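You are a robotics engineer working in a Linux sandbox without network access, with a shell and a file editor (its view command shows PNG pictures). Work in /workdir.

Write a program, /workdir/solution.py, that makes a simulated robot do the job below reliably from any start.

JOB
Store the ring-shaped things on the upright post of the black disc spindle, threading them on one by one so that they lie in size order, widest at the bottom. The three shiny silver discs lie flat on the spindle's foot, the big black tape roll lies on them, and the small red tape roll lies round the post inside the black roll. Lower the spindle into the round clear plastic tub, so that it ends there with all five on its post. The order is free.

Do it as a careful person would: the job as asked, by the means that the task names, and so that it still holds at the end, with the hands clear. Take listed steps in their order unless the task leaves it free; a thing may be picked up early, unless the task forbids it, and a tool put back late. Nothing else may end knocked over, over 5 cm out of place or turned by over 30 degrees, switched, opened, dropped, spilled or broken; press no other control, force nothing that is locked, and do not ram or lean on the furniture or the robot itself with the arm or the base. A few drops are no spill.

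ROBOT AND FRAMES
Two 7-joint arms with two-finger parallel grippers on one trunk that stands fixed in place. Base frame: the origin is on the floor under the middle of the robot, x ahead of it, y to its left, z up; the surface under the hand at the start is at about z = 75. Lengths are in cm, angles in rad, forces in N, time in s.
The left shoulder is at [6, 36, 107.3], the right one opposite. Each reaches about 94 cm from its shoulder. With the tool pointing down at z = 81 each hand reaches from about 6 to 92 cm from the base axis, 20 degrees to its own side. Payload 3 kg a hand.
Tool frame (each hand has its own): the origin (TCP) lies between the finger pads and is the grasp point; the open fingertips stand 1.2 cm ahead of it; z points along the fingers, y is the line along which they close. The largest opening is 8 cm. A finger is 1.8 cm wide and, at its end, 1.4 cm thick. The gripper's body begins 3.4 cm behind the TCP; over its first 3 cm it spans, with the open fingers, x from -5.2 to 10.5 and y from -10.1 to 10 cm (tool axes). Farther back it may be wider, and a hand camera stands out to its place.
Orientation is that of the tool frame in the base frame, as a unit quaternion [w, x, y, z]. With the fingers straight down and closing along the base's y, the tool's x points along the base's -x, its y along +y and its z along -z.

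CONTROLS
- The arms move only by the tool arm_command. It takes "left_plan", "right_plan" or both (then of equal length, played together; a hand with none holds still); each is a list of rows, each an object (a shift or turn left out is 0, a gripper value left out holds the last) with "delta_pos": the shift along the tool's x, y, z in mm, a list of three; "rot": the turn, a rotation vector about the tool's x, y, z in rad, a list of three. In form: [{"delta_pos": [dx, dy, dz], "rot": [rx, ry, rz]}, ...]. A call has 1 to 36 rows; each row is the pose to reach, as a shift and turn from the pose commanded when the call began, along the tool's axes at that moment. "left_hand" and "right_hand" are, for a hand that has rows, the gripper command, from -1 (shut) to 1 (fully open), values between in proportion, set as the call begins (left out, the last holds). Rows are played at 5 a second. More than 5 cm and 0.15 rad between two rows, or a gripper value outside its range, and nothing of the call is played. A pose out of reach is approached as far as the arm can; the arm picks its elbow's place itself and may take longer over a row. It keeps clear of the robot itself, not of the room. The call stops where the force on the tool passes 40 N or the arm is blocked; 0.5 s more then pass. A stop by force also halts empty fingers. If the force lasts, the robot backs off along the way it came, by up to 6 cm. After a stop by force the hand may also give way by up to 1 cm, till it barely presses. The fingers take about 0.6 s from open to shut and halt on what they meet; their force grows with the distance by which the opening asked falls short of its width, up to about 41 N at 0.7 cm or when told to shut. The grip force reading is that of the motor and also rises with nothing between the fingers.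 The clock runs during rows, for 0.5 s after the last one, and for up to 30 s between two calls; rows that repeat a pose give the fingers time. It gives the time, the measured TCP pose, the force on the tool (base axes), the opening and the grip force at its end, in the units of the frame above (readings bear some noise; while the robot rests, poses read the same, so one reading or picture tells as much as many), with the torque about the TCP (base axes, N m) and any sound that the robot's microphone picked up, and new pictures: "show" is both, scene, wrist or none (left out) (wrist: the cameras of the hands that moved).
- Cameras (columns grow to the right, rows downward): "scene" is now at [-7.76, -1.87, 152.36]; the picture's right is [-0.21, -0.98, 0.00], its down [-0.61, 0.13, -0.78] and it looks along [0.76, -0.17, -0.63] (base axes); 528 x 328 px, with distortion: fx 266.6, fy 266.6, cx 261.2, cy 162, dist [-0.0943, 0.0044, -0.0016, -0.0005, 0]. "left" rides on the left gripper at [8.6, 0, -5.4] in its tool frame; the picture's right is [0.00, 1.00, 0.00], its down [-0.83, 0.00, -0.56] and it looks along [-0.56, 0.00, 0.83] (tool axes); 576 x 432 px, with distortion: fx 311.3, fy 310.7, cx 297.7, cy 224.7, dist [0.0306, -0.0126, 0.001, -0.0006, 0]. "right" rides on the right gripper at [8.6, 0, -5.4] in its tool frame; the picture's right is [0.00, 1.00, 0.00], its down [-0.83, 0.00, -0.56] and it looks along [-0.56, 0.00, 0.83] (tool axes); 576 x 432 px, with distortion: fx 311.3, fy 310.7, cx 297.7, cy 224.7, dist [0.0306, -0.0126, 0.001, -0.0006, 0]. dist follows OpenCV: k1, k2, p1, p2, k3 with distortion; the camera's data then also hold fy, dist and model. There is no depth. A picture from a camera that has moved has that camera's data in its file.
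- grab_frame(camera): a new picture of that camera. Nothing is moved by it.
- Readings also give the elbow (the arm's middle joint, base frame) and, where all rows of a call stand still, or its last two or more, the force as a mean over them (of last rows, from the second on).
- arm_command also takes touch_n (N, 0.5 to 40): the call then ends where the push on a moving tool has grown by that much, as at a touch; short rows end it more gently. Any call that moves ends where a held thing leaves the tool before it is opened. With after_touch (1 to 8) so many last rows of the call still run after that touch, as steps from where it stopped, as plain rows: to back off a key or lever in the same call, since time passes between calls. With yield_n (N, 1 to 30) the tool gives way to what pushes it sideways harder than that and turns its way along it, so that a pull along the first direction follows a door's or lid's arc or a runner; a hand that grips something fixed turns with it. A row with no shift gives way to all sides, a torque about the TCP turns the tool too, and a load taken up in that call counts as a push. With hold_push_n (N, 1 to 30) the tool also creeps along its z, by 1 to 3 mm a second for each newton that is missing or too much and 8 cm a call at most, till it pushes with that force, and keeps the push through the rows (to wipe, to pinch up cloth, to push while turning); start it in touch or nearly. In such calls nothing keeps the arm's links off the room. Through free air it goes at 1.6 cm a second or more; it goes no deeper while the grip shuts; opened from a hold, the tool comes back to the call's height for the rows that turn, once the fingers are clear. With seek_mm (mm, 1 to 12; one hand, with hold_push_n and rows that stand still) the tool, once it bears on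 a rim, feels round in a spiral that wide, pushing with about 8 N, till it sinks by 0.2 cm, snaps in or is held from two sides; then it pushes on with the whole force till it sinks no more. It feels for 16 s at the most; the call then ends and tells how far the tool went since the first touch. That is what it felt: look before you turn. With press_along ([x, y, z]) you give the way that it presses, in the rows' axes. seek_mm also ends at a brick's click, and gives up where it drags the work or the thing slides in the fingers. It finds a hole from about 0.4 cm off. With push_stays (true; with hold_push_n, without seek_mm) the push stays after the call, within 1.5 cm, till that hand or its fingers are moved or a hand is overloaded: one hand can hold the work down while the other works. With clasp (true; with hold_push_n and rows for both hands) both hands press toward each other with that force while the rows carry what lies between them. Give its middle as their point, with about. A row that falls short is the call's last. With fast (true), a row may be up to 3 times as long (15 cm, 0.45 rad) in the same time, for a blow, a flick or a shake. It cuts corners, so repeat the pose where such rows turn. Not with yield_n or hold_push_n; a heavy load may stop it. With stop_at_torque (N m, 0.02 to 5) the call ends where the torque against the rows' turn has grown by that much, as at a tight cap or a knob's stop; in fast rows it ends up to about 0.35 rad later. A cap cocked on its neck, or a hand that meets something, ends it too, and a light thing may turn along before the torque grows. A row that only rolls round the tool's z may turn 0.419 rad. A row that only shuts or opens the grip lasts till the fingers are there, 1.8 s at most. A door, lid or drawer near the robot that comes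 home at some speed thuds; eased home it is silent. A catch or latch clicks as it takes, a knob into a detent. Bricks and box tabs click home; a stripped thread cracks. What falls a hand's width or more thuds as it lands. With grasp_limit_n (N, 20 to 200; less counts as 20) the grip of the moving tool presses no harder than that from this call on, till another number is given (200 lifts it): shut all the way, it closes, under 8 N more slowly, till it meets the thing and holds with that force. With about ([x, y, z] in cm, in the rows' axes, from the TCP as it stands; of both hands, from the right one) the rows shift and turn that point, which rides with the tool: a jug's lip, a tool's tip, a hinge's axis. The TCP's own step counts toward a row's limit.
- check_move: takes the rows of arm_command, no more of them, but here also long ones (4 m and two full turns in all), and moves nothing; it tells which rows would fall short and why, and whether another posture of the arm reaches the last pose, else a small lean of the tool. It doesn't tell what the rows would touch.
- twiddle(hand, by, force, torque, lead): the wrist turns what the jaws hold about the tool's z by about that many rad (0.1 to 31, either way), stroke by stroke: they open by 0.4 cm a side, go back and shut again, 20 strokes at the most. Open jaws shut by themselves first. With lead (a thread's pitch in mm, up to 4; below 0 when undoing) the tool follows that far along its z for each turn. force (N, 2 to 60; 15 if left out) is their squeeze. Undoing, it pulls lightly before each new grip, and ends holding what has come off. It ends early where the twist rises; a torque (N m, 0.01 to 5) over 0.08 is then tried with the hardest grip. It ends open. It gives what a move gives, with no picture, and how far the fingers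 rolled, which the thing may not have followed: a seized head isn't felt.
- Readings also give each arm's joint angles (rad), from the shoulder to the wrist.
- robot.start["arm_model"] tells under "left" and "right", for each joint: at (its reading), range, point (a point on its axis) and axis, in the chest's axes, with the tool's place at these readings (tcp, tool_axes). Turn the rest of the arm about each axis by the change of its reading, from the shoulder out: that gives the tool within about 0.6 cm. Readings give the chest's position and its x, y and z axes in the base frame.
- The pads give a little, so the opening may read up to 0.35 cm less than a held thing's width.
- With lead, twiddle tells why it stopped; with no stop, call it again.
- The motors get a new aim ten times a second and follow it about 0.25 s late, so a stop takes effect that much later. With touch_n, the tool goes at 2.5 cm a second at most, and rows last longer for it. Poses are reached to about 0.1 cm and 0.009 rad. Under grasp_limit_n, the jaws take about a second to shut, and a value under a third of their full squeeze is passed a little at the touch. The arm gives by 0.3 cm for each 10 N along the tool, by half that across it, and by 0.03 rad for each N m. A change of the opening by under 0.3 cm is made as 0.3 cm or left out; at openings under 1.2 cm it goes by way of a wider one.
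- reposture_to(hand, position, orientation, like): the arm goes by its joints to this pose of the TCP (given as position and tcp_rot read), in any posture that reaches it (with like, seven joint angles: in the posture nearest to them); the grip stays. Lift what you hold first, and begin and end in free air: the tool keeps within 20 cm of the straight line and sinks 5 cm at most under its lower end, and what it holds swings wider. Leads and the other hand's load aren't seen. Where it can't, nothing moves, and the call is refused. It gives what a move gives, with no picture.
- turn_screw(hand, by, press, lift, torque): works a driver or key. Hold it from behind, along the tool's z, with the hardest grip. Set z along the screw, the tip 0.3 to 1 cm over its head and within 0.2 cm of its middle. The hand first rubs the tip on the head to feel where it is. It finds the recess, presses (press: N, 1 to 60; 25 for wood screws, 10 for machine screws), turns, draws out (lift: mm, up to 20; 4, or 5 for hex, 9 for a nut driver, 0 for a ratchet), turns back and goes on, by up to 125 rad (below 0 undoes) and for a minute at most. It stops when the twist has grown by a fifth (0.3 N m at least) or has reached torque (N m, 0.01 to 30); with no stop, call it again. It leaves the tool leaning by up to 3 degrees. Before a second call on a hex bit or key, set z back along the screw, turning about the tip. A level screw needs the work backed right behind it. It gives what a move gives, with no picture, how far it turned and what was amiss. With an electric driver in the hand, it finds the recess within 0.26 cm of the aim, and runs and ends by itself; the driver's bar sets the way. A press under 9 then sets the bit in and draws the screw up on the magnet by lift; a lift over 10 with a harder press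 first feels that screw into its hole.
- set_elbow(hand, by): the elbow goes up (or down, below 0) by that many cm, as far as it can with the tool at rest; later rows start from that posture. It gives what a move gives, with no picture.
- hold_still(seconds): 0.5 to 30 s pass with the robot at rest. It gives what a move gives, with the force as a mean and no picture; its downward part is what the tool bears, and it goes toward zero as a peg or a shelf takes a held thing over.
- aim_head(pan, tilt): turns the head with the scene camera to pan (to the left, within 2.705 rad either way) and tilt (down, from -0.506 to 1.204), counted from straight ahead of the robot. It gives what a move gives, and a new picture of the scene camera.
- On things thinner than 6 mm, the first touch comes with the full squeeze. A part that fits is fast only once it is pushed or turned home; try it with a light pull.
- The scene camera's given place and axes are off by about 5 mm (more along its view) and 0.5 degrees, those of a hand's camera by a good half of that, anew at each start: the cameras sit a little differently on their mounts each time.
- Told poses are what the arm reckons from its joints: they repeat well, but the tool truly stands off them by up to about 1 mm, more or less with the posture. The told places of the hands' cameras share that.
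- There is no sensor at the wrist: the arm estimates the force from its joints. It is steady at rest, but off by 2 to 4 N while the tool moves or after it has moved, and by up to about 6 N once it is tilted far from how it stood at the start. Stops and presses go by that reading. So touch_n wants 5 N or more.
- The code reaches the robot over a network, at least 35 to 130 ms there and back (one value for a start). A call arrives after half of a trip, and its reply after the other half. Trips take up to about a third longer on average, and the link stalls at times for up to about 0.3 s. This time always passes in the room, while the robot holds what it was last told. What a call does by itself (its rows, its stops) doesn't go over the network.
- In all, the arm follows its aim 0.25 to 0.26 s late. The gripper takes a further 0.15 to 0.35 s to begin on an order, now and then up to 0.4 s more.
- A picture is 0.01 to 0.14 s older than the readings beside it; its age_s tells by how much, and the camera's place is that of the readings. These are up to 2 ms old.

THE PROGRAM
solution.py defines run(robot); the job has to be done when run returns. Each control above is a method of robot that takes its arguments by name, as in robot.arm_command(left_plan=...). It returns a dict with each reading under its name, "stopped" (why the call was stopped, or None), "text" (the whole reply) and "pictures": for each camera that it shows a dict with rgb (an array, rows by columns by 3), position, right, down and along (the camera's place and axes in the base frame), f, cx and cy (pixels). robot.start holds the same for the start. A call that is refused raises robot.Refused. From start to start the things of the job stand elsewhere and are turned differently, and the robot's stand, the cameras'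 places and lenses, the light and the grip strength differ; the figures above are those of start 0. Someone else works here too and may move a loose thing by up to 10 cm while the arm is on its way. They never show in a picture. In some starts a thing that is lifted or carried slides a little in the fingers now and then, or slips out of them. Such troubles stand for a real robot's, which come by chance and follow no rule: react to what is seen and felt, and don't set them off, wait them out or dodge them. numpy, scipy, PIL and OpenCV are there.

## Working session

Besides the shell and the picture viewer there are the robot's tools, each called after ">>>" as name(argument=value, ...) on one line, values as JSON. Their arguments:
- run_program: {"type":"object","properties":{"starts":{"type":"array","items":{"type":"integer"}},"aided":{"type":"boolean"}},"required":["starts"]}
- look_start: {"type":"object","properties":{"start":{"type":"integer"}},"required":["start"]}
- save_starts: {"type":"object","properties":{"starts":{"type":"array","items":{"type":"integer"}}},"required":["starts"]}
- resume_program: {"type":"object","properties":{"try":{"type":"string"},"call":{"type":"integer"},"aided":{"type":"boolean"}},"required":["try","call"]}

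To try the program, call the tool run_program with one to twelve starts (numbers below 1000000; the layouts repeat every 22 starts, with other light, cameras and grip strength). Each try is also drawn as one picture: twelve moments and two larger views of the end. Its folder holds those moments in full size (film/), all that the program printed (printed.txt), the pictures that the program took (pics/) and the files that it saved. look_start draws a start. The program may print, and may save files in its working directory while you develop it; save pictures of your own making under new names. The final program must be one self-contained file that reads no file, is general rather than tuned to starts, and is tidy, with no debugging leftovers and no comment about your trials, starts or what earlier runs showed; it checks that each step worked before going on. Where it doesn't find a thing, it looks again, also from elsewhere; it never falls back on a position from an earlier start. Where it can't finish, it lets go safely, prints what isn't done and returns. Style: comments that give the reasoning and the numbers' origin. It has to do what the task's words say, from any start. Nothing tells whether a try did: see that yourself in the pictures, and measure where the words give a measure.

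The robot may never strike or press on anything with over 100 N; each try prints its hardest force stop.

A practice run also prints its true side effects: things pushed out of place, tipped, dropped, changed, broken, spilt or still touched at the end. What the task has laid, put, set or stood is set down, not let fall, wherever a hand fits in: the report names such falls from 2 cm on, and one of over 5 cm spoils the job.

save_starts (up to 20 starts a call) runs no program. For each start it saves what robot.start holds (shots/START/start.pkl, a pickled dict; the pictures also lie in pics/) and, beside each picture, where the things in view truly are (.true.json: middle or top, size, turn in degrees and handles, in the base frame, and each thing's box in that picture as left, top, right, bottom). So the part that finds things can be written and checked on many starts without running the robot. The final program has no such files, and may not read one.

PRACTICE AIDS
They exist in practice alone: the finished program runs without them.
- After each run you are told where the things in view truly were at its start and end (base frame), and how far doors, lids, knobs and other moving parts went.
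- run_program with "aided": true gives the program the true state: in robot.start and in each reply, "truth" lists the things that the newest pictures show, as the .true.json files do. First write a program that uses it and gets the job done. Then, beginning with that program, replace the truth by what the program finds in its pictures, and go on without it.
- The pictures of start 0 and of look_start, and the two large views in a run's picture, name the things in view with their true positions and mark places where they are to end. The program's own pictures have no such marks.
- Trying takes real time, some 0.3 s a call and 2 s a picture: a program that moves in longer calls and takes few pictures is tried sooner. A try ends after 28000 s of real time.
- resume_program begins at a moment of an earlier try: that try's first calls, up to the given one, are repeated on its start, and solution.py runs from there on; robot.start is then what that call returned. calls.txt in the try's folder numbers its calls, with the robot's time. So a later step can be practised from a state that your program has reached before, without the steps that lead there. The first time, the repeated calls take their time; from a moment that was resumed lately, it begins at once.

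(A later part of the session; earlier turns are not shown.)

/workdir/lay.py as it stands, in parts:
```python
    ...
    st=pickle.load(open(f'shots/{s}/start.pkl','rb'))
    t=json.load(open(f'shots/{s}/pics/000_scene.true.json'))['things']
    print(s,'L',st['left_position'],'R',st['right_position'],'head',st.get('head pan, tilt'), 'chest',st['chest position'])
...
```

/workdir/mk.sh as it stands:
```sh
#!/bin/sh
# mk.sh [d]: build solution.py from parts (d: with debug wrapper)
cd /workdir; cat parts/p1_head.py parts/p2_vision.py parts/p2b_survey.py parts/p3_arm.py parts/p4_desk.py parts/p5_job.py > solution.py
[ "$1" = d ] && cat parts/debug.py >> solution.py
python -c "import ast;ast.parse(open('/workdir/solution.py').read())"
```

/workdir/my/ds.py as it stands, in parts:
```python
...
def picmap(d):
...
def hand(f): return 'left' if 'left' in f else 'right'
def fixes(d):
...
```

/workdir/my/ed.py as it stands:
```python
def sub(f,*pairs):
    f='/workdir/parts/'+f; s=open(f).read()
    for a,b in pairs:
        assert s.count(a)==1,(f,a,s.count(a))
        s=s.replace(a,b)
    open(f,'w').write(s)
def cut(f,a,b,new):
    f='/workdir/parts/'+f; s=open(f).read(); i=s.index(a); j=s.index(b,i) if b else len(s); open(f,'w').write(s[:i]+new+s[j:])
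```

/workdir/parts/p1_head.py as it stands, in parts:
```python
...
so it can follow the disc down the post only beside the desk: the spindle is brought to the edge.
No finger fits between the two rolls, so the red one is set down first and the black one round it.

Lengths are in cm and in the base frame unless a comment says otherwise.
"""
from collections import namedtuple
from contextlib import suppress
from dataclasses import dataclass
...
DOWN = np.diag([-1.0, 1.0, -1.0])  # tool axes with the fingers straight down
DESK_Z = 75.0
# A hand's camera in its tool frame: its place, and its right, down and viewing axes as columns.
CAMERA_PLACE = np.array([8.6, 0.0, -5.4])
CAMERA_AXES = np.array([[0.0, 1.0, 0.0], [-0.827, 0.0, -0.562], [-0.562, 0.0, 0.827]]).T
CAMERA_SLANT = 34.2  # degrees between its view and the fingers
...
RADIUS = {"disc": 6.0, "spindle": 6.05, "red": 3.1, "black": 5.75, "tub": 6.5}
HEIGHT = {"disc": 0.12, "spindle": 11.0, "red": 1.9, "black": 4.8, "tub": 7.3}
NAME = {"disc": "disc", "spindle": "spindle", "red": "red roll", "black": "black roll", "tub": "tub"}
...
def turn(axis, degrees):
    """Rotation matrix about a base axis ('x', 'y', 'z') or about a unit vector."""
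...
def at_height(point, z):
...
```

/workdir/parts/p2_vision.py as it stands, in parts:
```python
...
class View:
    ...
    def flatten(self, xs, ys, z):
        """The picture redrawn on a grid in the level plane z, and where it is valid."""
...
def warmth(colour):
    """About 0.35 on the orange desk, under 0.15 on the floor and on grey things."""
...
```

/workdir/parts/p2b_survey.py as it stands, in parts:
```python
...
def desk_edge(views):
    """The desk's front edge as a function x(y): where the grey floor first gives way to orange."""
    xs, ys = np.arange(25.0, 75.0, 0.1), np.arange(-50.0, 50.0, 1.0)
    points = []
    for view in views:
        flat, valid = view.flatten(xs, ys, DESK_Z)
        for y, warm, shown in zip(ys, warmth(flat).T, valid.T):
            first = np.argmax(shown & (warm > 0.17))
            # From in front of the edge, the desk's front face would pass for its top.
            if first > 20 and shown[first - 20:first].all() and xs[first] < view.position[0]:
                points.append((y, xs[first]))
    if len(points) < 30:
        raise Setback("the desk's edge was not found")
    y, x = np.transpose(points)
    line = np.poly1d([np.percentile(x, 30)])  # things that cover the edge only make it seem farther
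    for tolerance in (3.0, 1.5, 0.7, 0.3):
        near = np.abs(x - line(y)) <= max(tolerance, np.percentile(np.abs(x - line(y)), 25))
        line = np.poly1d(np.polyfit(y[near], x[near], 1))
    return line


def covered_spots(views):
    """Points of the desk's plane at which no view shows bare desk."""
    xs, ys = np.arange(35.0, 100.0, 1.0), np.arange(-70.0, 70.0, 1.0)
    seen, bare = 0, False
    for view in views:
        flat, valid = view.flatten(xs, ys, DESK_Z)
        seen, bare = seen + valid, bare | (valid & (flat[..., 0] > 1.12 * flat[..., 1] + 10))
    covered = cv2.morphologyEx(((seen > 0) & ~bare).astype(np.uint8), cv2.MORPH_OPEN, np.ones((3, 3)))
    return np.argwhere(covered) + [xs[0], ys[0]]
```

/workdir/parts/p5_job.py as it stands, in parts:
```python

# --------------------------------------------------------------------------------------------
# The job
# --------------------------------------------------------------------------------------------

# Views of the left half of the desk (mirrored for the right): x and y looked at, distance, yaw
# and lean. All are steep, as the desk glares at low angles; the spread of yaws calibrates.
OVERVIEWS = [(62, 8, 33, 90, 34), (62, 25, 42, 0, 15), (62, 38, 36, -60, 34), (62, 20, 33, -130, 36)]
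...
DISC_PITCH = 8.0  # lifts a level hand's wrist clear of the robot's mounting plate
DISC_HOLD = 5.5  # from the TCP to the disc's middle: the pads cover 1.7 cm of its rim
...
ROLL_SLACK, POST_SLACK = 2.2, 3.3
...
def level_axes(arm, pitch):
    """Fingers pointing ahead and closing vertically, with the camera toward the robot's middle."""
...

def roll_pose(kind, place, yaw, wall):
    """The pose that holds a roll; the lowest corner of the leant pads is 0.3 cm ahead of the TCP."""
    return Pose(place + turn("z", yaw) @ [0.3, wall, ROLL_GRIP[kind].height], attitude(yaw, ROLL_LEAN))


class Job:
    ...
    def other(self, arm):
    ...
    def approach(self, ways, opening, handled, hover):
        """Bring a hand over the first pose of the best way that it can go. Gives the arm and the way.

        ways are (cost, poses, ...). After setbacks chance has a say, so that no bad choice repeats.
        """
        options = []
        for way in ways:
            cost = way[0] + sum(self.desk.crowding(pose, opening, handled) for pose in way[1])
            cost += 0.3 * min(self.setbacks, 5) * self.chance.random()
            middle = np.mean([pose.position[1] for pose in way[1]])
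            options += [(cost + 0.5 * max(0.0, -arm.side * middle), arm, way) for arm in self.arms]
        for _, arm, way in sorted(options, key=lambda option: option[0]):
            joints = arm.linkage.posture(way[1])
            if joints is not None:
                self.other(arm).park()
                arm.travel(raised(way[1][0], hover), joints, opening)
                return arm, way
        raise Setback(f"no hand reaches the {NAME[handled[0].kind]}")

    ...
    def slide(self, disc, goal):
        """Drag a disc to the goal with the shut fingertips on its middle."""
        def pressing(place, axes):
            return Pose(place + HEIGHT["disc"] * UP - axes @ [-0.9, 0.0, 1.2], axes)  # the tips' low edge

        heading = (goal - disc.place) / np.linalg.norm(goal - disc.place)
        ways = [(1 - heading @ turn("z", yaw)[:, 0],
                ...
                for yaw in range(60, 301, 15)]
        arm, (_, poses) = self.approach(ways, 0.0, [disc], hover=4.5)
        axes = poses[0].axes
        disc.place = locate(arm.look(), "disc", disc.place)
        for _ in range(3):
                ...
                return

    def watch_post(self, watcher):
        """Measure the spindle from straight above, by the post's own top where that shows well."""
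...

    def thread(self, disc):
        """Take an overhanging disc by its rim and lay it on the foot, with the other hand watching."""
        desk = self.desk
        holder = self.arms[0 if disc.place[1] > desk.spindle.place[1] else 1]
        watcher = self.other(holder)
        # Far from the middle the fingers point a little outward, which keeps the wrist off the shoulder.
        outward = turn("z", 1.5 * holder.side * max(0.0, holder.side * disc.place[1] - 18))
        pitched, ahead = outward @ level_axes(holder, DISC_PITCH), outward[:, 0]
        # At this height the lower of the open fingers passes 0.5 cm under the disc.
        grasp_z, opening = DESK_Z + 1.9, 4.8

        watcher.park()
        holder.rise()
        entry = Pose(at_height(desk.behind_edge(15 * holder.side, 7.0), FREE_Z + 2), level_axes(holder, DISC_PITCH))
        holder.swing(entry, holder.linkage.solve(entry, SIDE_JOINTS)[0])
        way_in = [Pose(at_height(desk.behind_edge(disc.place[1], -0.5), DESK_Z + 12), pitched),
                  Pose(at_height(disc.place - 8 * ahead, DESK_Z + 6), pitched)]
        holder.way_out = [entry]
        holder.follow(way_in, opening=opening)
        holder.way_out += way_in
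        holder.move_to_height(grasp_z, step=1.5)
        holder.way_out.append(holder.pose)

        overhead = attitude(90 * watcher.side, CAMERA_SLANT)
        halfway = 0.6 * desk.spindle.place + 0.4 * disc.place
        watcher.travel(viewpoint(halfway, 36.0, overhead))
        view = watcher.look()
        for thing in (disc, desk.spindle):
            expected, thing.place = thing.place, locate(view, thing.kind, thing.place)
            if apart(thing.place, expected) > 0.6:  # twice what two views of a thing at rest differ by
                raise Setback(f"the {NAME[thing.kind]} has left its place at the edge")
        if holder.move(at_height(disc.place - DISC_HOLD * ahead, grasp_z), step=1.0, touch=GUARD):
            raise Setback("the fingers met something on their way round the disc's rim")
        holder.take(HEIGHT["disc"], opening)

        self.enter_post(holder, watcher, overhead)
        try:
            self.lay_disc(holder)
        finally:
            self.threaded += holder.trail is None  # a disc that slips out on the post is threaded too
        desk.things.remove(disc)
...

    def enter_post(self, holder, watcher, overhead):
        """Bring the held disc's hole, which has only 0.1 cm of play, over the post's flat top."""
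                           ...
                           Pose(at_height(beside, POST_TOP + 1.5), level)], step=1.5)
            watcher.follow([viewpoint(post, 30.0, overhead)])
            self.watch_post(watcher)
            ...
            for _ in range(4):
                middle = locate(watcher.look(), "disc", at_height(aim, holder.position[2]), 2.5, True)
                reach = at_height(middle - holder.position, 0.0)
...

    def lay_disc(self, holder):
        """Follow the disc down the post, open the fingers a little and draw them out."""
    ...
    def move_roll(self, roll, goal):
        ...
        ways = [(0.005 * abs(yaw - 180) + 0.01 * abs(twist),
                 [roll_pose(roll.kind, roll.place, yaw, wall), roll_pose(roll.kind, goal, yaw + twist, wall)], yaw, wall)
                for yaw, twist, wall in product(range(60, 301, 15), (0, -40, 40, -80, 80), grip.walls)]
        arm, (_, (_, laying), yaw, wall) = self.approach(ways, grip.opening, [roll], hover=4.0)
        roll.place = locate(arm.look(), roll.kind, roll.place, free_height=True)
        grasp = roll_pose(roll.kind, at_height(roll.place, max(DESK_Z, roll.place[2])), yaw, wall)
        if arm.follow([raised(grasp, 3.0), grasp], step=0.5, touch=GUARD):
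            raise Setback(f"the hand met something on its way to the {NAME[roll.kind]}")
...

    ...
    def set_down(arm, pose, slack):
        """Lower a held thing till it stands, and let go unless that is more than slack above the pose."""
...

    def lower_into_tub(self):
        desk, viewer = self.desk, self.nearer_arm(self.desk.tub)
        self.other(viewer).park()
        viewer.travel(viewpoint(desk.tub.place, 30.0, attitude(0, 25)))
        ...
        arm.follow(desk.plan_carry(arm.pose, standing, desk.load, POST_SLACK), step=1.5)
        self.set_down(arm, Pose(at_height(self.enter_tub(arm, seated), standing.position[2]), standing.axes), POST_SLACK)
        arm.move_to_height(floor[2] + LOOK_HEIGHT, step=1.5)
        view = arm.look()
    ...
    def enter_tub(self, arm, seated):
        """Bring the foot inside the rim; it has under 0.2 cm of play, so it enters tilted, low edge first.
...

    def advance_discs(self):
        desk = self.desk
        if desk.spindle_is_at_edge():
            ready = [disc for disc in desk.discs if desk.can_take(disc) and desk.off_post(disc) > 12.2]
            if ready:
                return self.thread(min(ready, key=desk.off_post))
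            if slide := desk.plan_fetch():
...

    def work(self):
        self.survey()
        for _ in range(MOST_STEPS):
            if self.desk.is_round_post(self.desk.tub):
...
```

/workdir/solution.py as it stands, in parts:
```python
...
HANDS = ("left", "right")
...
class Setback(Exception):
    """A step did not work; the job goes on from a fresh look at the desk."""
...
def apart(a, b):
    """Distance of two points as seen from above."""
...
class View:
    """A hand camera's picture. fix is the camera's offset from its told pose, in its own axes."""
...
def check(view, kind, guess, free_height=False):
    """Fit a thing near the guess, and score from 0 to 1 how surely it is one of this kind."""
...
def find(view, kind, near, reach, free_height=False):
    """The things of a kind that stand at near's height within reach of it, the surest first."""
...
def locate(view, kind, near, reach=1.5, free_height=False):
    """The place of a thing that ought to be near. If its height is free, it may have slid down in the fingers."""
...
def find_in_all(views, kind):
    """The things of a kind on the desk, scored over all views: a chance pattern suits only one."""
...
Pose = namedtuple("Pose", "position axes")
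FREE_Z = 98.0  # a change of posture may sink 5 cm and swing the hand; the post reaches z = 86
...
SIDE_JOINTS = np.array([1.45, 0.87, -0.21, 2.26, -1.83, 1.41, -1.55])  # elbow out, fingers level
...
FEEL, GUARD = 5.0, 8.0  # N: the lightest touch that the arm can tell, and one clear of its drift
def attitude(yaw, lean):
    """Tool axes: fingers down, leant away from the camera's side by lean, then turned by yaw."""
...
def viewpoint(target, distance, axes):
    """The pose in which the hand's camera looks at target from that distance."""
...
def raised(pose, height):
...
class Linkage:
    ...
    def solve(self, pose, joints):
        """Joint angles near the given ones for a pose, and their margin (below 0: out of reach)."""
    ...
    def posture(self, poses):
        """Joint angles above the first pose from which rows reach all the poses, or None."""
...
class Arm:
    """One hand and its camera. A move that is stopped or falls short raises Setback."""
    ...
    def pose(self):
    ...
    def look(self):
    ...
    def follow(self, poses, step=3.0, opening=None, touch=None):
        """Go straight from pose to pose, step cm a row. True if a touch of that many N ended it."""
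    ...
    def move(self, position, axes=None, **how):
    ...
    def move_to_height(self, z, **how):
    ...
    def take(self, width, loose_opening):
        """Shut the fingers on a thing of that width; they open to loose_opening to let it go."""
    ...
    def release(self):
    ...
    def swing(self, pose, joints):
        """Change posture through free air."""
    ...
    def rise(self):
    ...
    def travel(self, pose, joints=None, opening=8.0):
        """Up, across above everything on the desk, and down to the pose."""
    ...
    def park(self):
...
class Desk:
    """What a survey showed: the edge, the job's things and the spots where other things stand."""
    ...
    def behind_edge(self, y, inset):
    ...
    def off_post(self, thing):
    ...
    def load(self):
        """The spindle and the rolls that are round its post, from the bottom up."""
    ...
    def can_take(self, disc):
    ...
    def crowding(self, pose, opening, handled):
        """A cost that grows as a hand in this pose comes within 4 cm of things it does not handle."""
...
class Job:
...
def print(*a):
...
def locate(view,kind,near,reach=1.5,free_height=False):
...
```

>>> run_program(starts=[37,40], aided=true)

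```text
start 37: the program ran to its end; ended at 697 s after 338 calls; force stops 0; side effects: none; picture: runs/027_start37/film.png
truly, at the start (base frame, cm): blank disc middle [54.3, 32.5, 75.1], turned 78.0 degrees; disc spindle middle [67.5, 10.0, 80.5], turned -90.0 degrees; blank disc middle [54.5, 9.0, 75.1], turned -90.0 degrees; blank disc middle [54.5, -7.0, 75.1], turned -90.0 degrees; duct tape middle [67.5, -7.0, 77.4], turned -90.0 degrees; insulating tape middle [68.2, 29.9, 75.9], turned -165.0 degrees; clear disc tub middle [61.5, -25.6, 78.6], turned -161.0 degrees; kitchen scale tare button middle [76.9, -32.5, 76.9], slid to -0.0 (shut 0.0, open 0.2)
truly, at the end (base frame, cm): blank disc middle [61.5, -25.2, 76.3], turned 70.0 degrees; disc spindle middle [61.5, -25.2, 80.9], turned -90.0 degrees; duct tape middle [61.6, -25.1, 78.7], turned -91.0 degrees; insulating tape middle [61.6, -25.1, 77.3], turned -164.0 degrees; clear disc tub middle [61.5, -25.2, 78.6], turned -162.0 degrees
truly, parts that move: kitchen scale tare button slides from 0 (shut) to 2 (open) mm: -0 at the start, -0 to -0 on the way, -0 at the end; clock start and pause key slides from 0 (shut) to 2 (open) mm: -0 at the start, -0 to -0 on the way, -0 at the end; clock lever turns from -4 (shut) to 4 (open) degrees: 3.5 at the start, 3.5 to 3.5 on the way, 3.5 at the end; clock plus one minute key slides from 0 (shut) to 2 (open) mm: -0 at the start, -0 to -0 on the way, -0 at the end; clock reset key slides from 0 (shut) to 2 (open) mm: -0 at the start, -0 to -0 on the way, -0 at the end; far chessboard half turns from 180 (shut) to 0 (open) degrees: -0 at the start, -0 to -0 on the way, -0 at the end; tester ping key slides from 0 (shut) to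 2 (open) mm: -0 at the start, -0 to -0 on the way, -0 at the end
#68 Setback: INJECTED while holding disc in enter_post
#193 Setback: INJECTED while holding red in move_roll
#238 Setback: INJECTED while holding black in move_roll
#292 Setback: INJECTED while holding black in enter_tub
#338 Done: the spindle is in the tub with all five on its post

start 40: the program ran to its end; ended at 767 s after 363 calls; force stops 0; side effects: none; picture: runs/027_start40/film.png
truly, at the start (base frame, cm): blank disc middle [55.6, 29.3, 75.1], turned -179.0 degrees; disc spindle middle [67.5, 10.0, 80.5], turned -90.0 degrees; blank disc middle [53.3, 7.1, 75.1], turned 175.0 degrees; blank disc middle [54.5, -7.0, 75.1], turned -90.0 degrees; duct tape middle [67.5, -7.0, 77.4], turned -90.0 degrees; insulating tape middle [69.5, 50.6, 75.9], turned -98.0 degrees; clear disc tub middle [62.3, -22.6, 78.6], turned -171.0 degrees; clock lever middle [80.8, -7.0, 80.0], turned to 3.5 degrees (shut -4.0, open 4.0); clock reset key middle [76.5, -10.0, 76.7], slid to -0.0 (shut 0.0, open 0.2); clock plus one minute key middle [76.5, -7.6, 76.7], slid to -0.0 (shut 0.0, open 0.2); clock start and pause key middle [76.5, -5.2, 76.7], slid to -0.0 (shut 0.0, open 0.2)
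truly, at the end (base frame, cm): blank disc middle [62.3, -22.2, 76.3], turned 172.0 degrees; disc spindle middle [62.3, -22.2, 80.9], turned -89.0 degrees; blank disc middle [62.2, -22.2, 76.2], turned -89.0 degrees; duct tape middle [62.3, -22.3, 78.7], turned -91.0 degrees; insulating tape middle [62.2, -22.3, 77.3], turned -140.0 degrees; clear disc tub middle [62.2, -22.2, 78.6], turned -171.0 degrees
truly, parts that move: clock lever turns from -4 (shut) to 4 (open) degrees: 3.5 at the start, 3.5 to 3.5 on the way, 3.5 at the end; clock reset key slides from 0 (shut) to 2 (open) mm: -0 at the start, -0 to -0 on the way, -0 at the end; clock plus one minute key slides from 0 (shut) to 2 (open) mm: -0 at the start, -0 to -0 on the way, -0 at the end; clock start and pause key slides from 0 (shut) to 2 (open) mm: -0 at the start, -0 to -0 on the way, -0 at the end; kitchen scale tare button slides from 0 (shut) to 2 (open) mm: -0 at the start, -0 to -0 on the way, -0 at the end; far chessboard half turns from 180 (shut) to 0 (open) degrees: -0 at the start, -0 to -0 on the way, -0 at the end; carton lid turns from 0 (shut) to 150 (open) degrees: -0 at the start, -0 to -0 on the way, -0 at the end; tester ping key slides from 0 (shut) to 2 (open) mm: -0 at the start, -0 to -0 on the way, -0 at the end
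#46 Setback: the spindle is not where it was expected
#92 Setback: INJECTED while holding disc in enter_post
#217 Setback: INJECTED while holding red in move_roll
#263 Setback: INJECTED while holding black in move_roll
#317 Setback: INJECTED while holding black in enter_tub
#363 Done: the spindle is in the tub with all five on its post
```

```bash
cd /workdir; grep STEP runs/027_start37/log.txt | tail -7 | cut -c1-100; python - <<'E'
exec(open('/workdir/my/ds.py').read())
F=fixes('027_start37')
open('parts/inject2.py','w').write('''
# ---- resume with 3 discs on; drop what is carried
_init=Job.__init__
def _i(self,robot):
    _init(self,robot); self.threaded=3; self.desk=1
    for a,f in zip(self.arms,%r): a.camera_fix=np.array(f)
Job.__init__=_i
class _Carry(list): pass
_pc=Desk.plan_carry
def _p(self,start,end,carried,cl):
    r=_Carry(_pc(self,start,end,carried,cl)); r.kind=carried[0].kind; return r
Desk.plan_carry=_p
_fol=Arm.follow
def _f(self,poses,**kw):
    if isinstance(poses,_Carry) and DROPS and DROPS[0][0]==poses.kind:
        d=DROPS.pop(0)[1]
        k=int(np.argmin([abs(apart(p.position,poses[-1].position)-d) for p in poses]))
        _fol(self,poses[:k+1],**kw); self.release()
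        raise Setback('INJECTED drop of %%s %%.1f cm before the end'%%(poses.kind,apart(poses[k].position,poses[-1].position)))
    return _fol(self,poses,**kw)
Arm.follow=_f
MOST_SETBACKS=4
'''%F.round(5).tolist())
E
./mk.sh d && cat parts/inject2.py >> solution.py && echo "DROPS=[('spindle',99),('spindle',13.5),('spindle',0)]" >> solution.py
```

```text
STEP #214 move_roll ('red', array([68.08, 29.93, 75.  ])) [54.23  2.77 75.96] cpu 60
STEP #230 move_roll ('black', array([67.58, -7.04, 75.  ])) [54.2   2.91 75.96] cpu 62
STEP #242 survey cpu 63
STEP #263 move_roll ('black', array([67.33, -7.13, 75.  ])) [54.21  2.84 75.96] cpu 79
STEP #279 lower_into_tub cpu 80
STEP #296 survey cpu 82
STEP #317 lower_into_tub cpu 98
```

```bash
cd /workdir && sed -n 292,300p runs/027_start37/calls.txt; tail -1 runs/027_start37/calls.txt
```

```text
292 604.3 s arm_command
293 605.5 s arm_command
294 607.0 s arm_command
295 609.3 s reposture_to
296 612.2 s reposture_to
297 612.2 s grab_frame
298 614.6 s reposture_to
299 614.6 s grab_frame
300 616.6 s reposture_to
337 696.6 s reposture_to
```

>>> resume_program(try="027_start37", call=297, aided=true)

```text
start 37: the program ran to its end; ended at 853 s after 127 calls; force stops 0; side effects: disc spindle was dropped, not set down; picture: runs/028_start37/film.png
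truly, at the start (base frame, cm): blank disc middle [54.3, 32.5, 75.1], turned 78.0 degrees; disc spindle middle [67.5, 10.0, 80.5], turned -90.0 degrees; blank disc middle [54.5, 9.0, 75.1], turned -90.0 degrees; blank disc middle [54.5, -7.0, 75.1], turned -90.0 degrees; duct tape middle [67.5, -7.0, 77.4], turned -90.0 degrees; insulating tape middle [68.2, 29.9, 75.9], turned -165.0 degrees; clear disc tub middle [61.5, -25.6, 78.6], turned -161.0 degrees; kitchen scale tare button middle [76.9, -32.5, 76.9], slid to -0.0 (shut 0.0, open 0.2)
truly, at the end (base frame, cm): blank disc middle [61.7, -25.5, 76.3], turned 70.0 degrees; disc spindle middle [61.7, -25.5, 80.9], turned -89.0 degrees; blank disc middle [61.7, -25.5, 76.0], turned -89.0 degrees; blank disc middle [61.7, -25.5, 76.2], turned -89.0 degrees; duct tape middle [61.6, -25.0, 78.7], turned -96.0 degrees; insulating tape middle [61.8, -25.1, 77.3], turned -165.0 degrees; clear disc tub middle [61.6, -25.4, 78.6], turned -164.0 degrees
truly, parts that move: kitchen scale tare button slides from 0 (shut) to 2 (open) mm: -0 at the start, -0 to -0 on the way, -0 at the end; clock start and pause key slides from 0 (shut) to 2 (open) mm: -0 at the start, -0 to -0 on the way, -0 at the end; clock lever turns from -4 (shut) to 4 (open) degrees: 3.5 at the start, 3.5 to 3.5 on the way, 3.5 at the end; clock plus one minute key slides from 0 (shut) to 2 (open) mm: -0 at the start, -0 to -0 on the way, -0 at the end; clock reset key slides from 0 (shut) to 2 (open) mm: -0 at the start, -0 to -0 on the way, -0 at the end; tester clear key slides from 0 (shut) to 2 (open) mm: -0 at the start, -0 to -0 on the way, -0 at the end; far chessboard half turns from 180 (shut) to 0 (open) degrees: -0 at the start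, -0 to -0 on the way, -0 at the end
#34 Setback: INJECTED drop of spindle 29.5 cm before the end
#70 Setback: INJECTED drop of spindle 13.4 cm before the end
#104 Setback: INJECTED drop of spindle 0.0 cm before the end
#127 Done: the spindle is in the tub with all five on its post
```

```bash
cd /workdir && ./mk.sh d && cat parts/inject2.py >> solution.py && echo "DROPS=[('spindle',2.8)]; MOST_SETBACKS=2" >> solution.py
```

```text
(no output)
```

>>> resume_program(try="027_start37", call=297, aided=true)

```text
start 37: the program ran to its end; ended at 772 s after 73 calls; force stops 0; side effects: none; picture: runs/029_start37/film.png
truly, at the start (base frame, cm): blank disc middle [54.3, 32.5, 75.1], turned 78.0 degrees; disc spindle middle [67.5, 10.0, 80.5], turned -90.0 degrees; blank disc middle [54.5, 9.0, 75.1], turned -90.0 degrees; blank disc middle [54.5, -7.0, 75.1], turned -90.0 degrees; duct tape middle [67.5, -7.0, 77.4], turned -90.0 degrees; insulating tape middle [68.2, 29.9, 75.9], turned -165.0 degrees; clear disc tub middle [61.5, -25.6, 78.6], turned -161.0 degrees; kitchen scale tare button middle [76.9, -32.5, 76.9], slid to -0.0 (shut 0.0, open 0.2)
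truly, at the end (base frame, cm): blank disc middle [60.6, -23.0, 83.2], turned 70.0 degrees; disc spindle middle [60.7, -22.9, 87.8], turned -90.0 degrees; blank disc middle [60.7, -22.9, 82.9], turned -90.0 degrees; blank disc middle [60.7, -23.0, 83.1], turned -89.0 degrees; duct tape middle [60.8, -22.9, 85.6], turned -92.0 degrees; insulating tape middle [60.8, -22.9, 84.2], turned -165.0 degrees; clear disc tub middle [61.5, -25.6, 78.6], turned -161.0 degrees
truly, parts that move: kitchen scale tare button slides from 0 (shut) to 2 (open) mm: -0 at the start, -0 to -0 on the way, -0 at the end; clock start and pause key slides from 0 (shut) to 2 (open) mm: -0 at the start, -0 to -0 on the way, -0 at the end; clock lever turns from -4 (shut) to 4 (open) degrees: 3.5 at the start, 3.5 to 3.5 on the way, 3.5 at the end; clock plus one minute key slides from 0 (shut) to 2 (open) mm: -0 at the start, -0 to -0 on the way, -0 at the end; clock reset key slides from 0 (shut) to 2 (open) mm: -0 at the start, -0 to -0 on the way, -0 at the end; far chessboard half turns from 180 (shut) to 0 (open) degrees: -0 at the start, -0 to -0 on the way, -0 at the end; tester clear key slides from 0 (shut) to 2 (open) mm: -0 at the start, -0 to -0 on the way, -0 at the end; tester ping key slides from 0 (shut) to 2 (open) mm: -0 at the start, -0 to -0 on the way, -0 at the end
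#34 Setback: INJECTED drop of spindle 2.8 cm before the end
#72 Setback: no red roll was found on the desk
#73 Not done: the spindle was not seen standing in the tub
```

```bash
cd /workdir && ./mk.sh d && cat parts/inject2.py >> solution.py && echo "DROPS=[('spindle',1.3)]; MOST_SETBACKS=2" >> solution.py; cat > my/t16.py <<'E'
exec(open('/workdir/my/ds.py').read())
F=fixes('027_start37')
for d in sys.argv[1:]:
    fs=[f for c,f in picmap(d).items() if c>35][:8]
    V=[View(load(f),F[HANDS.index(hand(f))],8) for f in fs]
    for k in ('stack','red','black','tub'): print('  ',k,[(s.place.round(1).tolist(),round(s.score,2)) for s in find_in_all(V,k)])
    for v in V: print([(s.place.round(1).tolist(),round(s.score,2)) for s in find(v,'black',np.array([61.5,-25.6,83.3]),8,True)],[(s.place.round(1).tolist(),round(s.score,2)) for s in [check(v,'tub',np.array([61.5,-25.6,75]))]])
E
python my/t16.py 029_start37
```

```text
Traceback (most recent call last):
  File "/workdir/my/t16.py", line 4, in <module>
    fs=[f for c,f in picmap(d).items() if c>35][:8]
                     ~~~~~~^^^
  File "<string>", line 12, in picmap
AssertionError: (11, 29)
```

>>> resume_program(try="027_start37", call=297, aided=true)

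```text
start 37: the program ran to its end; ended at 772 s after 73 calls; force stops 0; side effects: none; picture: runs/030_start37/film.png
truly, at the start (base frame, cm): blank disc middle [54.3, 32.5, 75.1], turned 78.0 degrees; disc spindle middle [67.5, 10.0, 80.5], turned -90.0 degrees; blank disc middle [54.5, 9.0, 75.1], turned -90.0 degrees; blank disc middle [54.5, -7.0, 75.1], turned -90.0 degrees; duct tape middle [67.5, -7.0, 77.4], turned -90.0 degrees; insulating tape middle [68.2, 29.9, 75.9], turned -165.0 degrees; clear disc tub middle [61.5, -25.6, 78.6], turned -161.0 degrees; kitchen scale tare button middle [76.9, -32.5, 76.9], slid to -0.0 (shut 0.0, open 0.2)
truly, at the end (base frame, cm): blank disc middle [61.1, -24.8, 83.0], turned 67.0 degrees; disc spindle middle [61.8, -26.6, 87.2], turned -92.0 degrees; blank disc middle [61.1, -24.7, 82.8], turned -92.0 degrees; blank disc middle [61.1, -24.7, 82.9], turned -91.0 degrees; duct tape middle [61.8, -26.7, 84.8], turned -96.0 degrees; insulating tape middle [61.5, -26.1, 83.5], turned -158.0 degrees; clear disc tub middle [61.5, -25.8, 78.6], turned -161.0 degrees
truly, parts that move: kitchen scale tare button slides from 0 (shut) to 2 (open) mm: -0 at the start, -0 to -0 on the way, -0 at the end; clock start and pause key slides from 0 (shut) to 2 (open) mm: -0 at the start, -0 to -0 on the way, -0 at the end; clock lever turns from -4 (shut) to 4 (open) degrees: 3.5 at the start, 3.5 to 3.5 on the way, 3.5 at the end; clock plus one minute key slides from 0 (shut) to 2 (open) mm: -0 at the start, -0 to -0 on the way, -0 at the end; clock reset key slides from 0 (shut) to 2 (open) mm: -0 at the start, -0 to -0 on the way, -0 at the end; far chessboard half turns from 180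 (shut) to 0 (open) degrees: -0 at the start, -0 to -0 on the way, -0 at the end; tester clear key slides from 0 (shut) to 2 (open) mm: -0 at the start, -0 to -0 on the way, -0 at the end; tester ping key slides from 0 (shut) to 2 (open) mm: -0 at the start, -0 to -0 on the way, -0 at the end
#34 Setback: INJECTED drop of spindle 1.4 cm before the end
#72 Setback: no red roll was found on the desk
#73 Not done: the spindle was not seen standing in the tub
```

```bash
cd /workdir; ls runs/030_start37/pics/*.png | xargs -n1 basename | tr '\n' ' '; F=($(ls runs/030_start37/pics/*right.png | tail -8 | head -4)); python mont.py my/a.png 2 1 ${F[@]}
```

```text
341_left.png 343_left.png 345_left.png 347_left.png 349_left.png 353_right.png 355_right.png 357_right.png 359_right.png 363_left.png 367_right.png 371_right.png 374_right.png 381_left.png 383_left.png 385_left.png 387_left.png 391_right.png 393_right.png 395_right.png 397_right.png 401_left.png 403_left.png 405_left.png 407_left.png 410_right.png 412_right.png 414_right.png 416_right.png 
```

View /workdir/my/a.png

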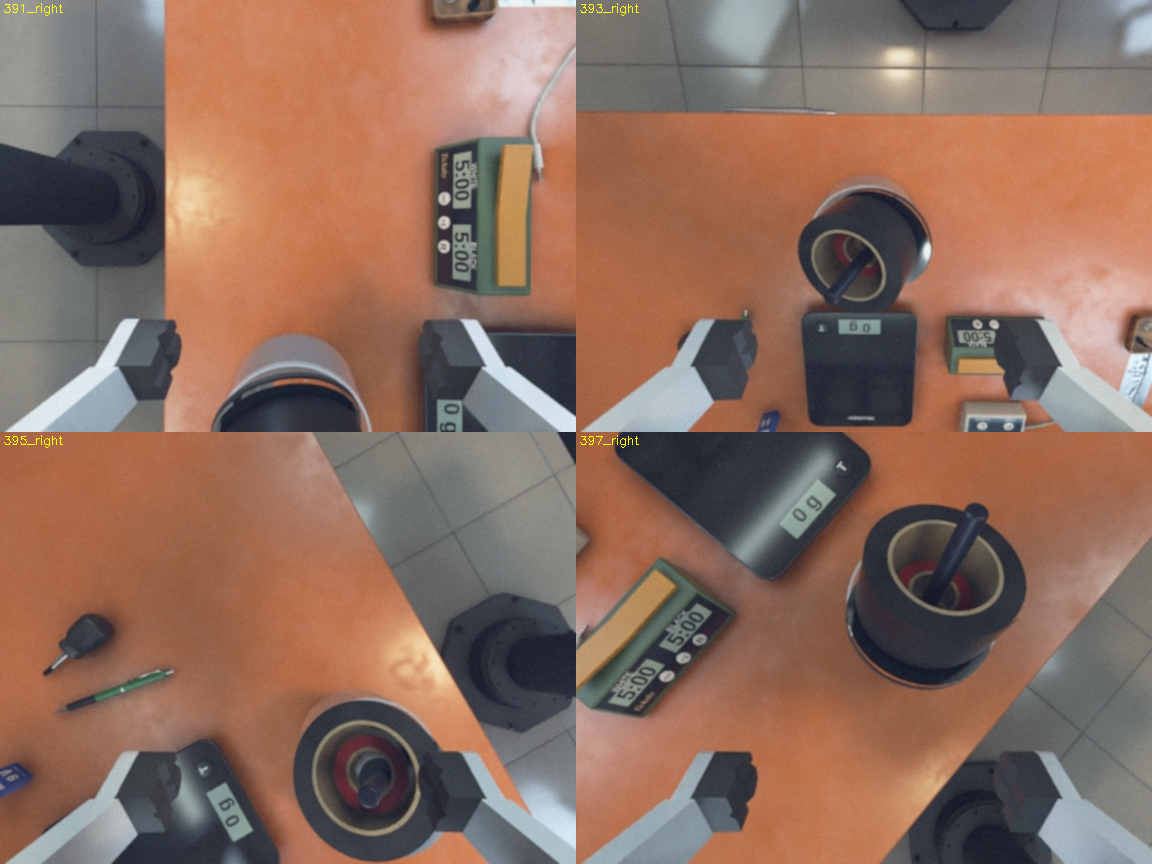

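```bash
cd /workdir && ./mk.sh && awk 'length>120{print FILENAME":"FNR": "length}' parts/p[0-9]*.py; python -m pyflakes solution.py 2>&1 | head; python - <<'E'
import ast,re,collections
s=open('/workdir/solution.py').read(); t=ast.parse(s)
names=[n.name for n in ast.walk(t) if isinstance(n,(ast.FunctionDef,ast.ClassDef))]+[n.id for n in ast.walk(t) if isinstance(n,ast.Name) and isinstance(n.ctx,ast.Store)]+[n.attr for n in ast.walk(t) if isinstance(n,ast.Attribute) and isinstance(n.ctx,ast.Store)]+[a.asname or a.name for n in ast.walk(t) if isinstance(n,(ast.Import,ast.ImportFrom)) for a in n.names]
print([n for n in set(names) if len(re.findall(r'\b'+re.escape(n)+r'\b',s))<2])
E
```

```text
parts/p5_job.py:288: 121
parts/p5_job.py:356: 121
python3.13: No module named pyflakes
['run']
```

```bash
cd /workdir && python - <<'E'
exec(open('my/ed.py').read())
sub('p1_head.py',
('''No finger fits between the two rolls, so the red one is set down first and the black one round it.

''','''No finger fits between the two rolls, so the red one is set down first and the black one round it.

Each step looks again just before it acts and checks its result. Whatever goes otherwise than
planned raises Setback: the hands put back what they hold, and the desk is surveyed anew.

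'''),
('''DESK_Z = 75.0
# A hand's camera in its tool frame: its place, and its right, down and viewing axes as columns.
''','''# From the robot's description: the desk's height, and a hand's camera in its tool frame (its place,
# and its right, down and viewing axes as columns).
DESK_Z = 75.0
'''))
s=open('parts/p2b_survey.py').read()
open('parts/p2b_survey.py','w').write('''

# --------------------------------------------------------------------------------------------
# Surveying: what several views of the desk tell together.
# --------------------------------------------------------------------------------------------
'''+s)
sub('p2b_survey.py',
('''            first = np.argmax(shown & (warm > 0.17))
            # From in front of the edge, the desk's front face would pass for its top.
''','''            first = np.argmax(shown & (warm > 0.17))
            # 2 cm of floor must show. From in front of the edge, the desk's front face would pass for its top.
'''),
('''"""Points of the desk's plane at which no view shows bare desk."""''','''"""Points of the desk's plane at which no view shows bare desk, which is reddish even in glare."""'''))
sub('p5_job.py',
('''        """Bring a hand over the first pose of the best way that it can go. Gives the arm and the way.

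        ways are (cost, poses, ...). After setbacks chance has a say, so that no bad choice repeats.
        """
        options = []
        for way in ways:
            cost = way[0] + sum(self.desk.crowding(pose, opening, handled) for pose in way[1])
            cost += 0.3 * min(self.setbacks, 5) * self.chance.random()
            middle = np.mean([pose.position[1] for pose in way[1]])
            options += [(cost + 0.5 * max(0.0, -arm.side * middle), arm, way) for arm in self.arms]
        for _, arm, way in sorted(options, key=lambda option: option[0]):
            joints = arm.linkage.posture(way[1])
            if joints is not None:
                self.other(arm).park()
                arm.travel(raised(way[1][0], hover), joints, opening)
                return arm, way
''','''        """Choose among ways (cost, poses), and bring a hand over the first pose. Gives the arm and the poses.

        The costs rank room for the hand first, then working on its own side, then a small turn of the wrist.
        """
        options = []
        for cost, poses in ways:
            cost += sum(self.desk.crowding(pose, opening, handled) for pose in poses)
            cost += 0.3 * min(self.setbacks, 5) * self.chance.random()  # so that a bad choice does not repeat
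            middle = np.mean([pose.position[1] for pose in poses])
            options += [(cost + 0.5 * max(0.0, -arm.side * middle), arm, poses) for arm in self.arms]
        for _, arm, poses in sorted(options, key=lambda option: option[0]):
            joints = arm.linkage.posture(poses)
            if joints is not None:
                self.other(arm).park()
                arm.travel(raised(poses[0], hover), joints, opening)
                return arm, poses
'''),
('''        arm, (_, poses) = self.approach(ways, 0.0, [disc], hover=4.5)
''','''        arm, poses = self.approach(ways, 0.0, [disc], hover=4.5)
'''),
('''                 [roll_pose(roll.kind, roll.place, yaw, wall), roll_pose(roll.kind, goal, yaw + twist, wall)], yaw, wall)
''','''                 [roll_pose(roll.kind, roll.place, yaw, wall), roll_pose(roll.kind, goal, yaw + twist, wall)])
'''),
('''        arm, (_, (_, laying), yaw, wall) = self.approach(ways, grip.opening, [roll], hover=4.0)
        roll.place = locate(arm.look(), roll.kind, roll.place, free_height=True)
        grasp = roll_pose(roll.kind, at_height(roll.place, max(DESK_Z, roll.place[2])), yaw, wall)
''','''        arm, (grasp, laying) = self.approach(ways, grip.opening, [roll], hover=4.0)
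        offset = grasp.position - roll.place
        roll.place = locate(arm.look(), roll.kind, roll.place, free_height=True)
        grasp = Pose(at_height(roll.place, max(DESK_Z, roll.place[2])) + offset, grasp.axes)
'''),
('''        self.set_down(arm, Pose(at_height(self.enter_tub(arm, seated), standing.position[2]), standing.axes), POST_SLACK)
''','''        entered = self.enter_tub(arm, seated)
        self.set_down(arm, Pose(at_height(entered, standing.position[2]), standing.axes), POST_SLACK)

'''),
('''    def lower_into_tub(self):
''','''    def lower_into_tub(self):
        """Carry the loaded spindle into the tub, then measure from above how everything lies there."""
'''),
('''    def advance_discs(self):
''','''    def advance_discs(self):
        """Thread a disc, or do what comes nearest to that: fetch one, move the spindle, make room."""
'''),
('''            ready = [disc for disc in desk.discs if desk.can_take(disc) and desk.off_post(disc) > 12.2]
            if ready:
''','''            clear = RADIUS["disc"] + RADIUS["spindle"] + 0.15  # a disc that touches the foot might lift it
            if ready := [disc for disc in desk.discs if desk.can_take(disc) and desk.off_post(disc) > clear]:
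'''),
('''    def work(self):
''','''    def work(self):
        """From a fresh survey on, step until the spindle is seen in the tub."""
'''))
cut('p5_job.py','    def thread(self, disc):','    def enter_post(','''    def thread(self, disc):
        """Take an overhanging disc by its rim and lay it on the foot, with the other hand watching."""
        desk = self.desk
        holder = self.arms[0 if disc.place[1] > desk.spindle.place[1] else 1]
        watcher = self.other(holder)
        self.take_disc(holder, watcher, disc)
        self.enter_post(holder, watcher)
        try:
            self.lay_disc(holder)
        finally:
            self.threaded += holder.trail is None  # a disc that slips out on the post is threaded too
        desk.things.remove(disc)
        top = check(self.watch_post(watcher), "disc", at_height(desk.spindle.place, self.stack_z), free_height=True)
        if abs(top.place[2] - self.stack_z) > 0.9:  # one that hangs on the post stays where it was let go
            raise Setback("the disc does not lie flat on the foot")
        watcher.park()
        holder.park()

    def take_disc(self, holder, watcher, disc):
        """Turn the hand on its side above the desk, lower it in front of the edge and grip the disc's rim."""
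        desk = self.desk
        # Far from the middle the fingers point a little outward, which keeps the wrist off the shoulder.
        outward = turn("z", 1.5 * holder.side * max(0.0, holder.side * disc.place[1] - 18))
        pitched, ahead = outward @ level_axes(holder, DISC_PITCH), outward[:, 0]
        # At this height the lower of the open fingers passes 0.5 cm under the disc.
        grasp_z, opening = DESK_Z + 1.9, 4.8

        watcher.park()
        holder.rise()
        entry = Pose(at_height(desk.behind_edge(15 * holder.side, 7.0), FREE_Z + 2), level_axes(holder, DISC_PITCH))
        holder.swing(entry, holder.linkage.solve(entry, SIDE_JOINTS)[0])
        way_in = [Pose(at_height(desk.behind_edge(disc.place[1], -0.5), DESK_Z + 12), pitched),
                  Pose(at_height(disc.place - 8 * ahead, DESK_Z + 6), pitched)]  # the tips 0.8 cm from the rim
        holder.way_out = [entry]
        holder.follow(way_in, opening=opening)
        holder.way_out += way_in
        holder.move_to_height(grasp_z, step=1.5)
        holder.way_out.append(holder.pose)

        watcher.travel(overhead(watcher, 0.6 * desk.spindle.place + 0.4 * disc.place, 36.0))  # both are in view
        view = watcher.look()
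        for thing in (disc, desk.spindle):
            expected, thing.place = thing.place, locate(view, thing.kind, thing.place)
            if apart(thing.place, expected) > 0.6:  # twice what two views of a thing at rest differ by
                raise Setback(f"the {NAME[thing.kind]} has left its place at the edge")
        if holder.move(at_height(disc.place - DISC_HOLD * ahead, grasp_z), step=1.0, touch=GUARD):
            raise Setback("the fingers met something on their way round the disc's rim")
        holder.take(HEIGHT["disc"], opening)  # too thin to feel: the watcher's next look proves the hold

''')
sub('p5_job.py',
('def enter_post(self, holder, watcher, overhead):','def enter_post(self, holder, watcher):'),
('watcher.follow([viewpoint(post, 30.0, overhead)])','watcher.follow([overhead(watcher, post, 30.0)])'),
('at_height(aim, holder.position[2]), 2.5, True)','at_height(aim, holder.position[2]), 2.5, free_height=True)'),
('''def roll_pose(kind''','''def overhead(arm, target, distance):
    """The pose that looks straight down on the target, with the fingers out toward the arm's own side."""
    return viewpoint(target, distance, attitude(90 * arm.side, CAMERA_SLANT))


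def roll_pose(kind'''))
E
./mk.sh; python - <<'E'
exec(open('/workdir/my/lib.py').read())
class A: side=1.0
p=overhead(A,np.array([50,0,75.]),30); print(p)
E
awk 'length>120{print FILENAME":"FNR": "length}' parts/p[0-9]*.py; grep -n -B3 "^# ------" solution.py | grep -vE "# " | head -40
```

```text
Pose(position=array([50.  ,  4.08, 95.7 ]), axes=array([[-0.  , -1.  , -0.  ],
       [-0.83,  0.  , -0.56],
       [ 0.56,  0.  , -0.83]]))
65-    return float(np.hypot(a[0] - b[0], a[1] - b[1]))
66-
67-
--
327-    return max(sights, key=lambda sight: sight.score).place
328-
329-
--
408-    return np.argwhere(covered) + [xs[0], ys[0]]
409-
410-
--
616-            self.swing(self.rest, REST_JOINTS)
617-
618-
--
801-        return [Pose(at_height(pose.position, max(heights[max(0, n - 1):n + 2])), pose.axes)
802-                for n, pose in enumerate(poses)]
803-
```

>>> save_starts(starts=[5000,5001,5002,5003,5004,5005,5006,5007,5008,5009,5010,5011,5012,5013,5014,5015,5016,5017,5018,5019])

```text
shots/5000: start.pkl, pics/000_scene.true.json, pics/000_right.true.json, pics/000_left.true.json
shots/5001: start.pkl, pics/000_scene.true.json, pics/000_right.true.json, pics/000_left.true.json
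shots/5002: start.pkl, pics/000_scene.true.json, pics/000_right.true.json, pics/000_left.true.json
shots/5003: start.pkl, pics/000_scene.true.json, pics/000_right.true.json, pics/000_left.true.json
shots/5004: start.pkl, pics/000_scene.true.json, pics/000_right.true.json, pics/000_left.true.json
shots/5005: start.pkl, pics/000_scene.true.json, pics/000_right.true.json, pics/000_left.true.json
shots/5006: start.pkl, pics/000_scene.true.json, pics/000_right.true.json, pics/000_left.true.json
shots/5007: start.pkl, pics/000_scene.true.json, pics/000_right.true.json, pics/000_left.true.json
shots/5008: start.pkl, pics/000_scene.true.json, pics/000_right.true.json, pics/000_left.true.json
shots/5009: start.pkl, pics/000_scene.true.json, pics/000_right.true.json, pics/000_left.true.json
shots/5010: start.pkl, pics/000_scene.true.json, pics/000_right.true.json, pics/000_left.true.json
shots/5011: start.pkl, pics/000_scene.true.json, pics/000_right.true.json, pics/000_left.true.json
shots/5012: start.pkl, pics/000_scene.true.json, pics/000_right.true.json, pics/000_left.true.json
shots/5013: start.pkl, pics/000_scene.true.json, pics/000_right.true.json, pics/000_left.true.json
shots/5014: start.pkl, pics/000_scene.true.json, pics/000_right.true.json, pics/000_left.true.json
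shots/5015: start.pkl, pics/000_scene.true.json, pics/000_right.true.json, pics/000_left.true.json
shots/5016: start.pkl, pics/000_scene.true.json, pics/000_right.true.json, pics/000_left.true.json
shots/5017: start.pkl, pics/000_scene.true.json, pics/000_right.true.json, pics/000_left.true.json
shots/5018: start.pkl, pics/000_scene.true.json, pics/000_right.true.json, pics/000_left.true.json
shots/5019: start.pkl, pics/000_scene.true.json, pics/000_right.true.json, pics/000_left.true.json
```

```bash
cd /workdir && python - <<'E'
exec(open('my/ed.py').read())
sub('p5_job.py',("with the fingers out toward the arm's own side.","with the hand on the arm's own side of it."))
s=open('parts/p5_job.py').read(); open('parts/p5_job.py','w').write('\n'+s)
exec(open('/workdir/my/lib.py').read())
R=[]
for d in sorted(glob.glob('shots/*')):
    T=json.load(open(d+'/pics/000_scene.true.json')); T=T if isinstance(T,list) else T.get('things',T)
    sp=[t for t in T if t['name']=='disc spindle']
    if not sp: continue
    xe=sp[0]['centre'][0]-20
    for h in HANDS:
        v=View(load(f'{d}/pics/000_{h}.png'),np.zeros(6),8); ys=v.position[1]+np.arange(-20,20.)
        a,va=v.flatten(np.arange(xe-9,xe-4,.5),ys,75); b,vb=v.flatten(np.arange(xe+3,xe+9,.5),ys,75)
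        if va.sum()>50 and vb.sum()>50:
            wb=warmth(b[vb]); R.append((np.median(warmth(a[va])),np.percentile(warmth(a[va]),90),np.percentile(wb,70),np.median(v.image),int(d[6:])))
R=np.array(R); print(len(R))
for i,n in enumerate(['floor med','floor p90','desk','bright']):
    o=np.argsort(R[:,i]); print(n,R[o[:4]][:,[i,4]].round(2).tolist(),R[o[-4:]][:,[i,4]].round(2).tolist(),'mean/sd %.3f %.3f'%(R[:,i].mean(),R[:,i].std()))
E
./mk.sh
```

```text
28
floor med [[-0.02, 3.0], [0.02, 15.0], [0.02, 16.0], [0.02, 4.0]] [[0.07, 5012.0], [0.08, 5004.0], [0.08, 5011.0], [0.08, 13.0]] mean/sd 0.042 0.021
floor p90 [[-0.01, 3.0], [0.03, 15.0], [0.03, 16.0], [0.04, 4.0]] [[0.08, 5012.0], [0.09, 5004.0], [0.09, 13.0], [0.09, 5011.0]] mean/sd 0.055 0.021
desk [[0.16, 13.0], [0.17, 15.0], [0.18, 3.0], [0.18, 5018.0]] [[0.27, 5017.0], [0.27, 5001.0], [0.28, 5012.0], [0.29, 5004.0]] mean/sd 0.233 0.034
bright [[114.75, 5011.0], [117.33, 16.0], [121.16, 11.0], [122.21, 5008.0]] [[146.97, 17.0], [152.9, 18.0], [158.55, 25.0], [169.57, 7.0]] mean/sd 134.198 12.040
```

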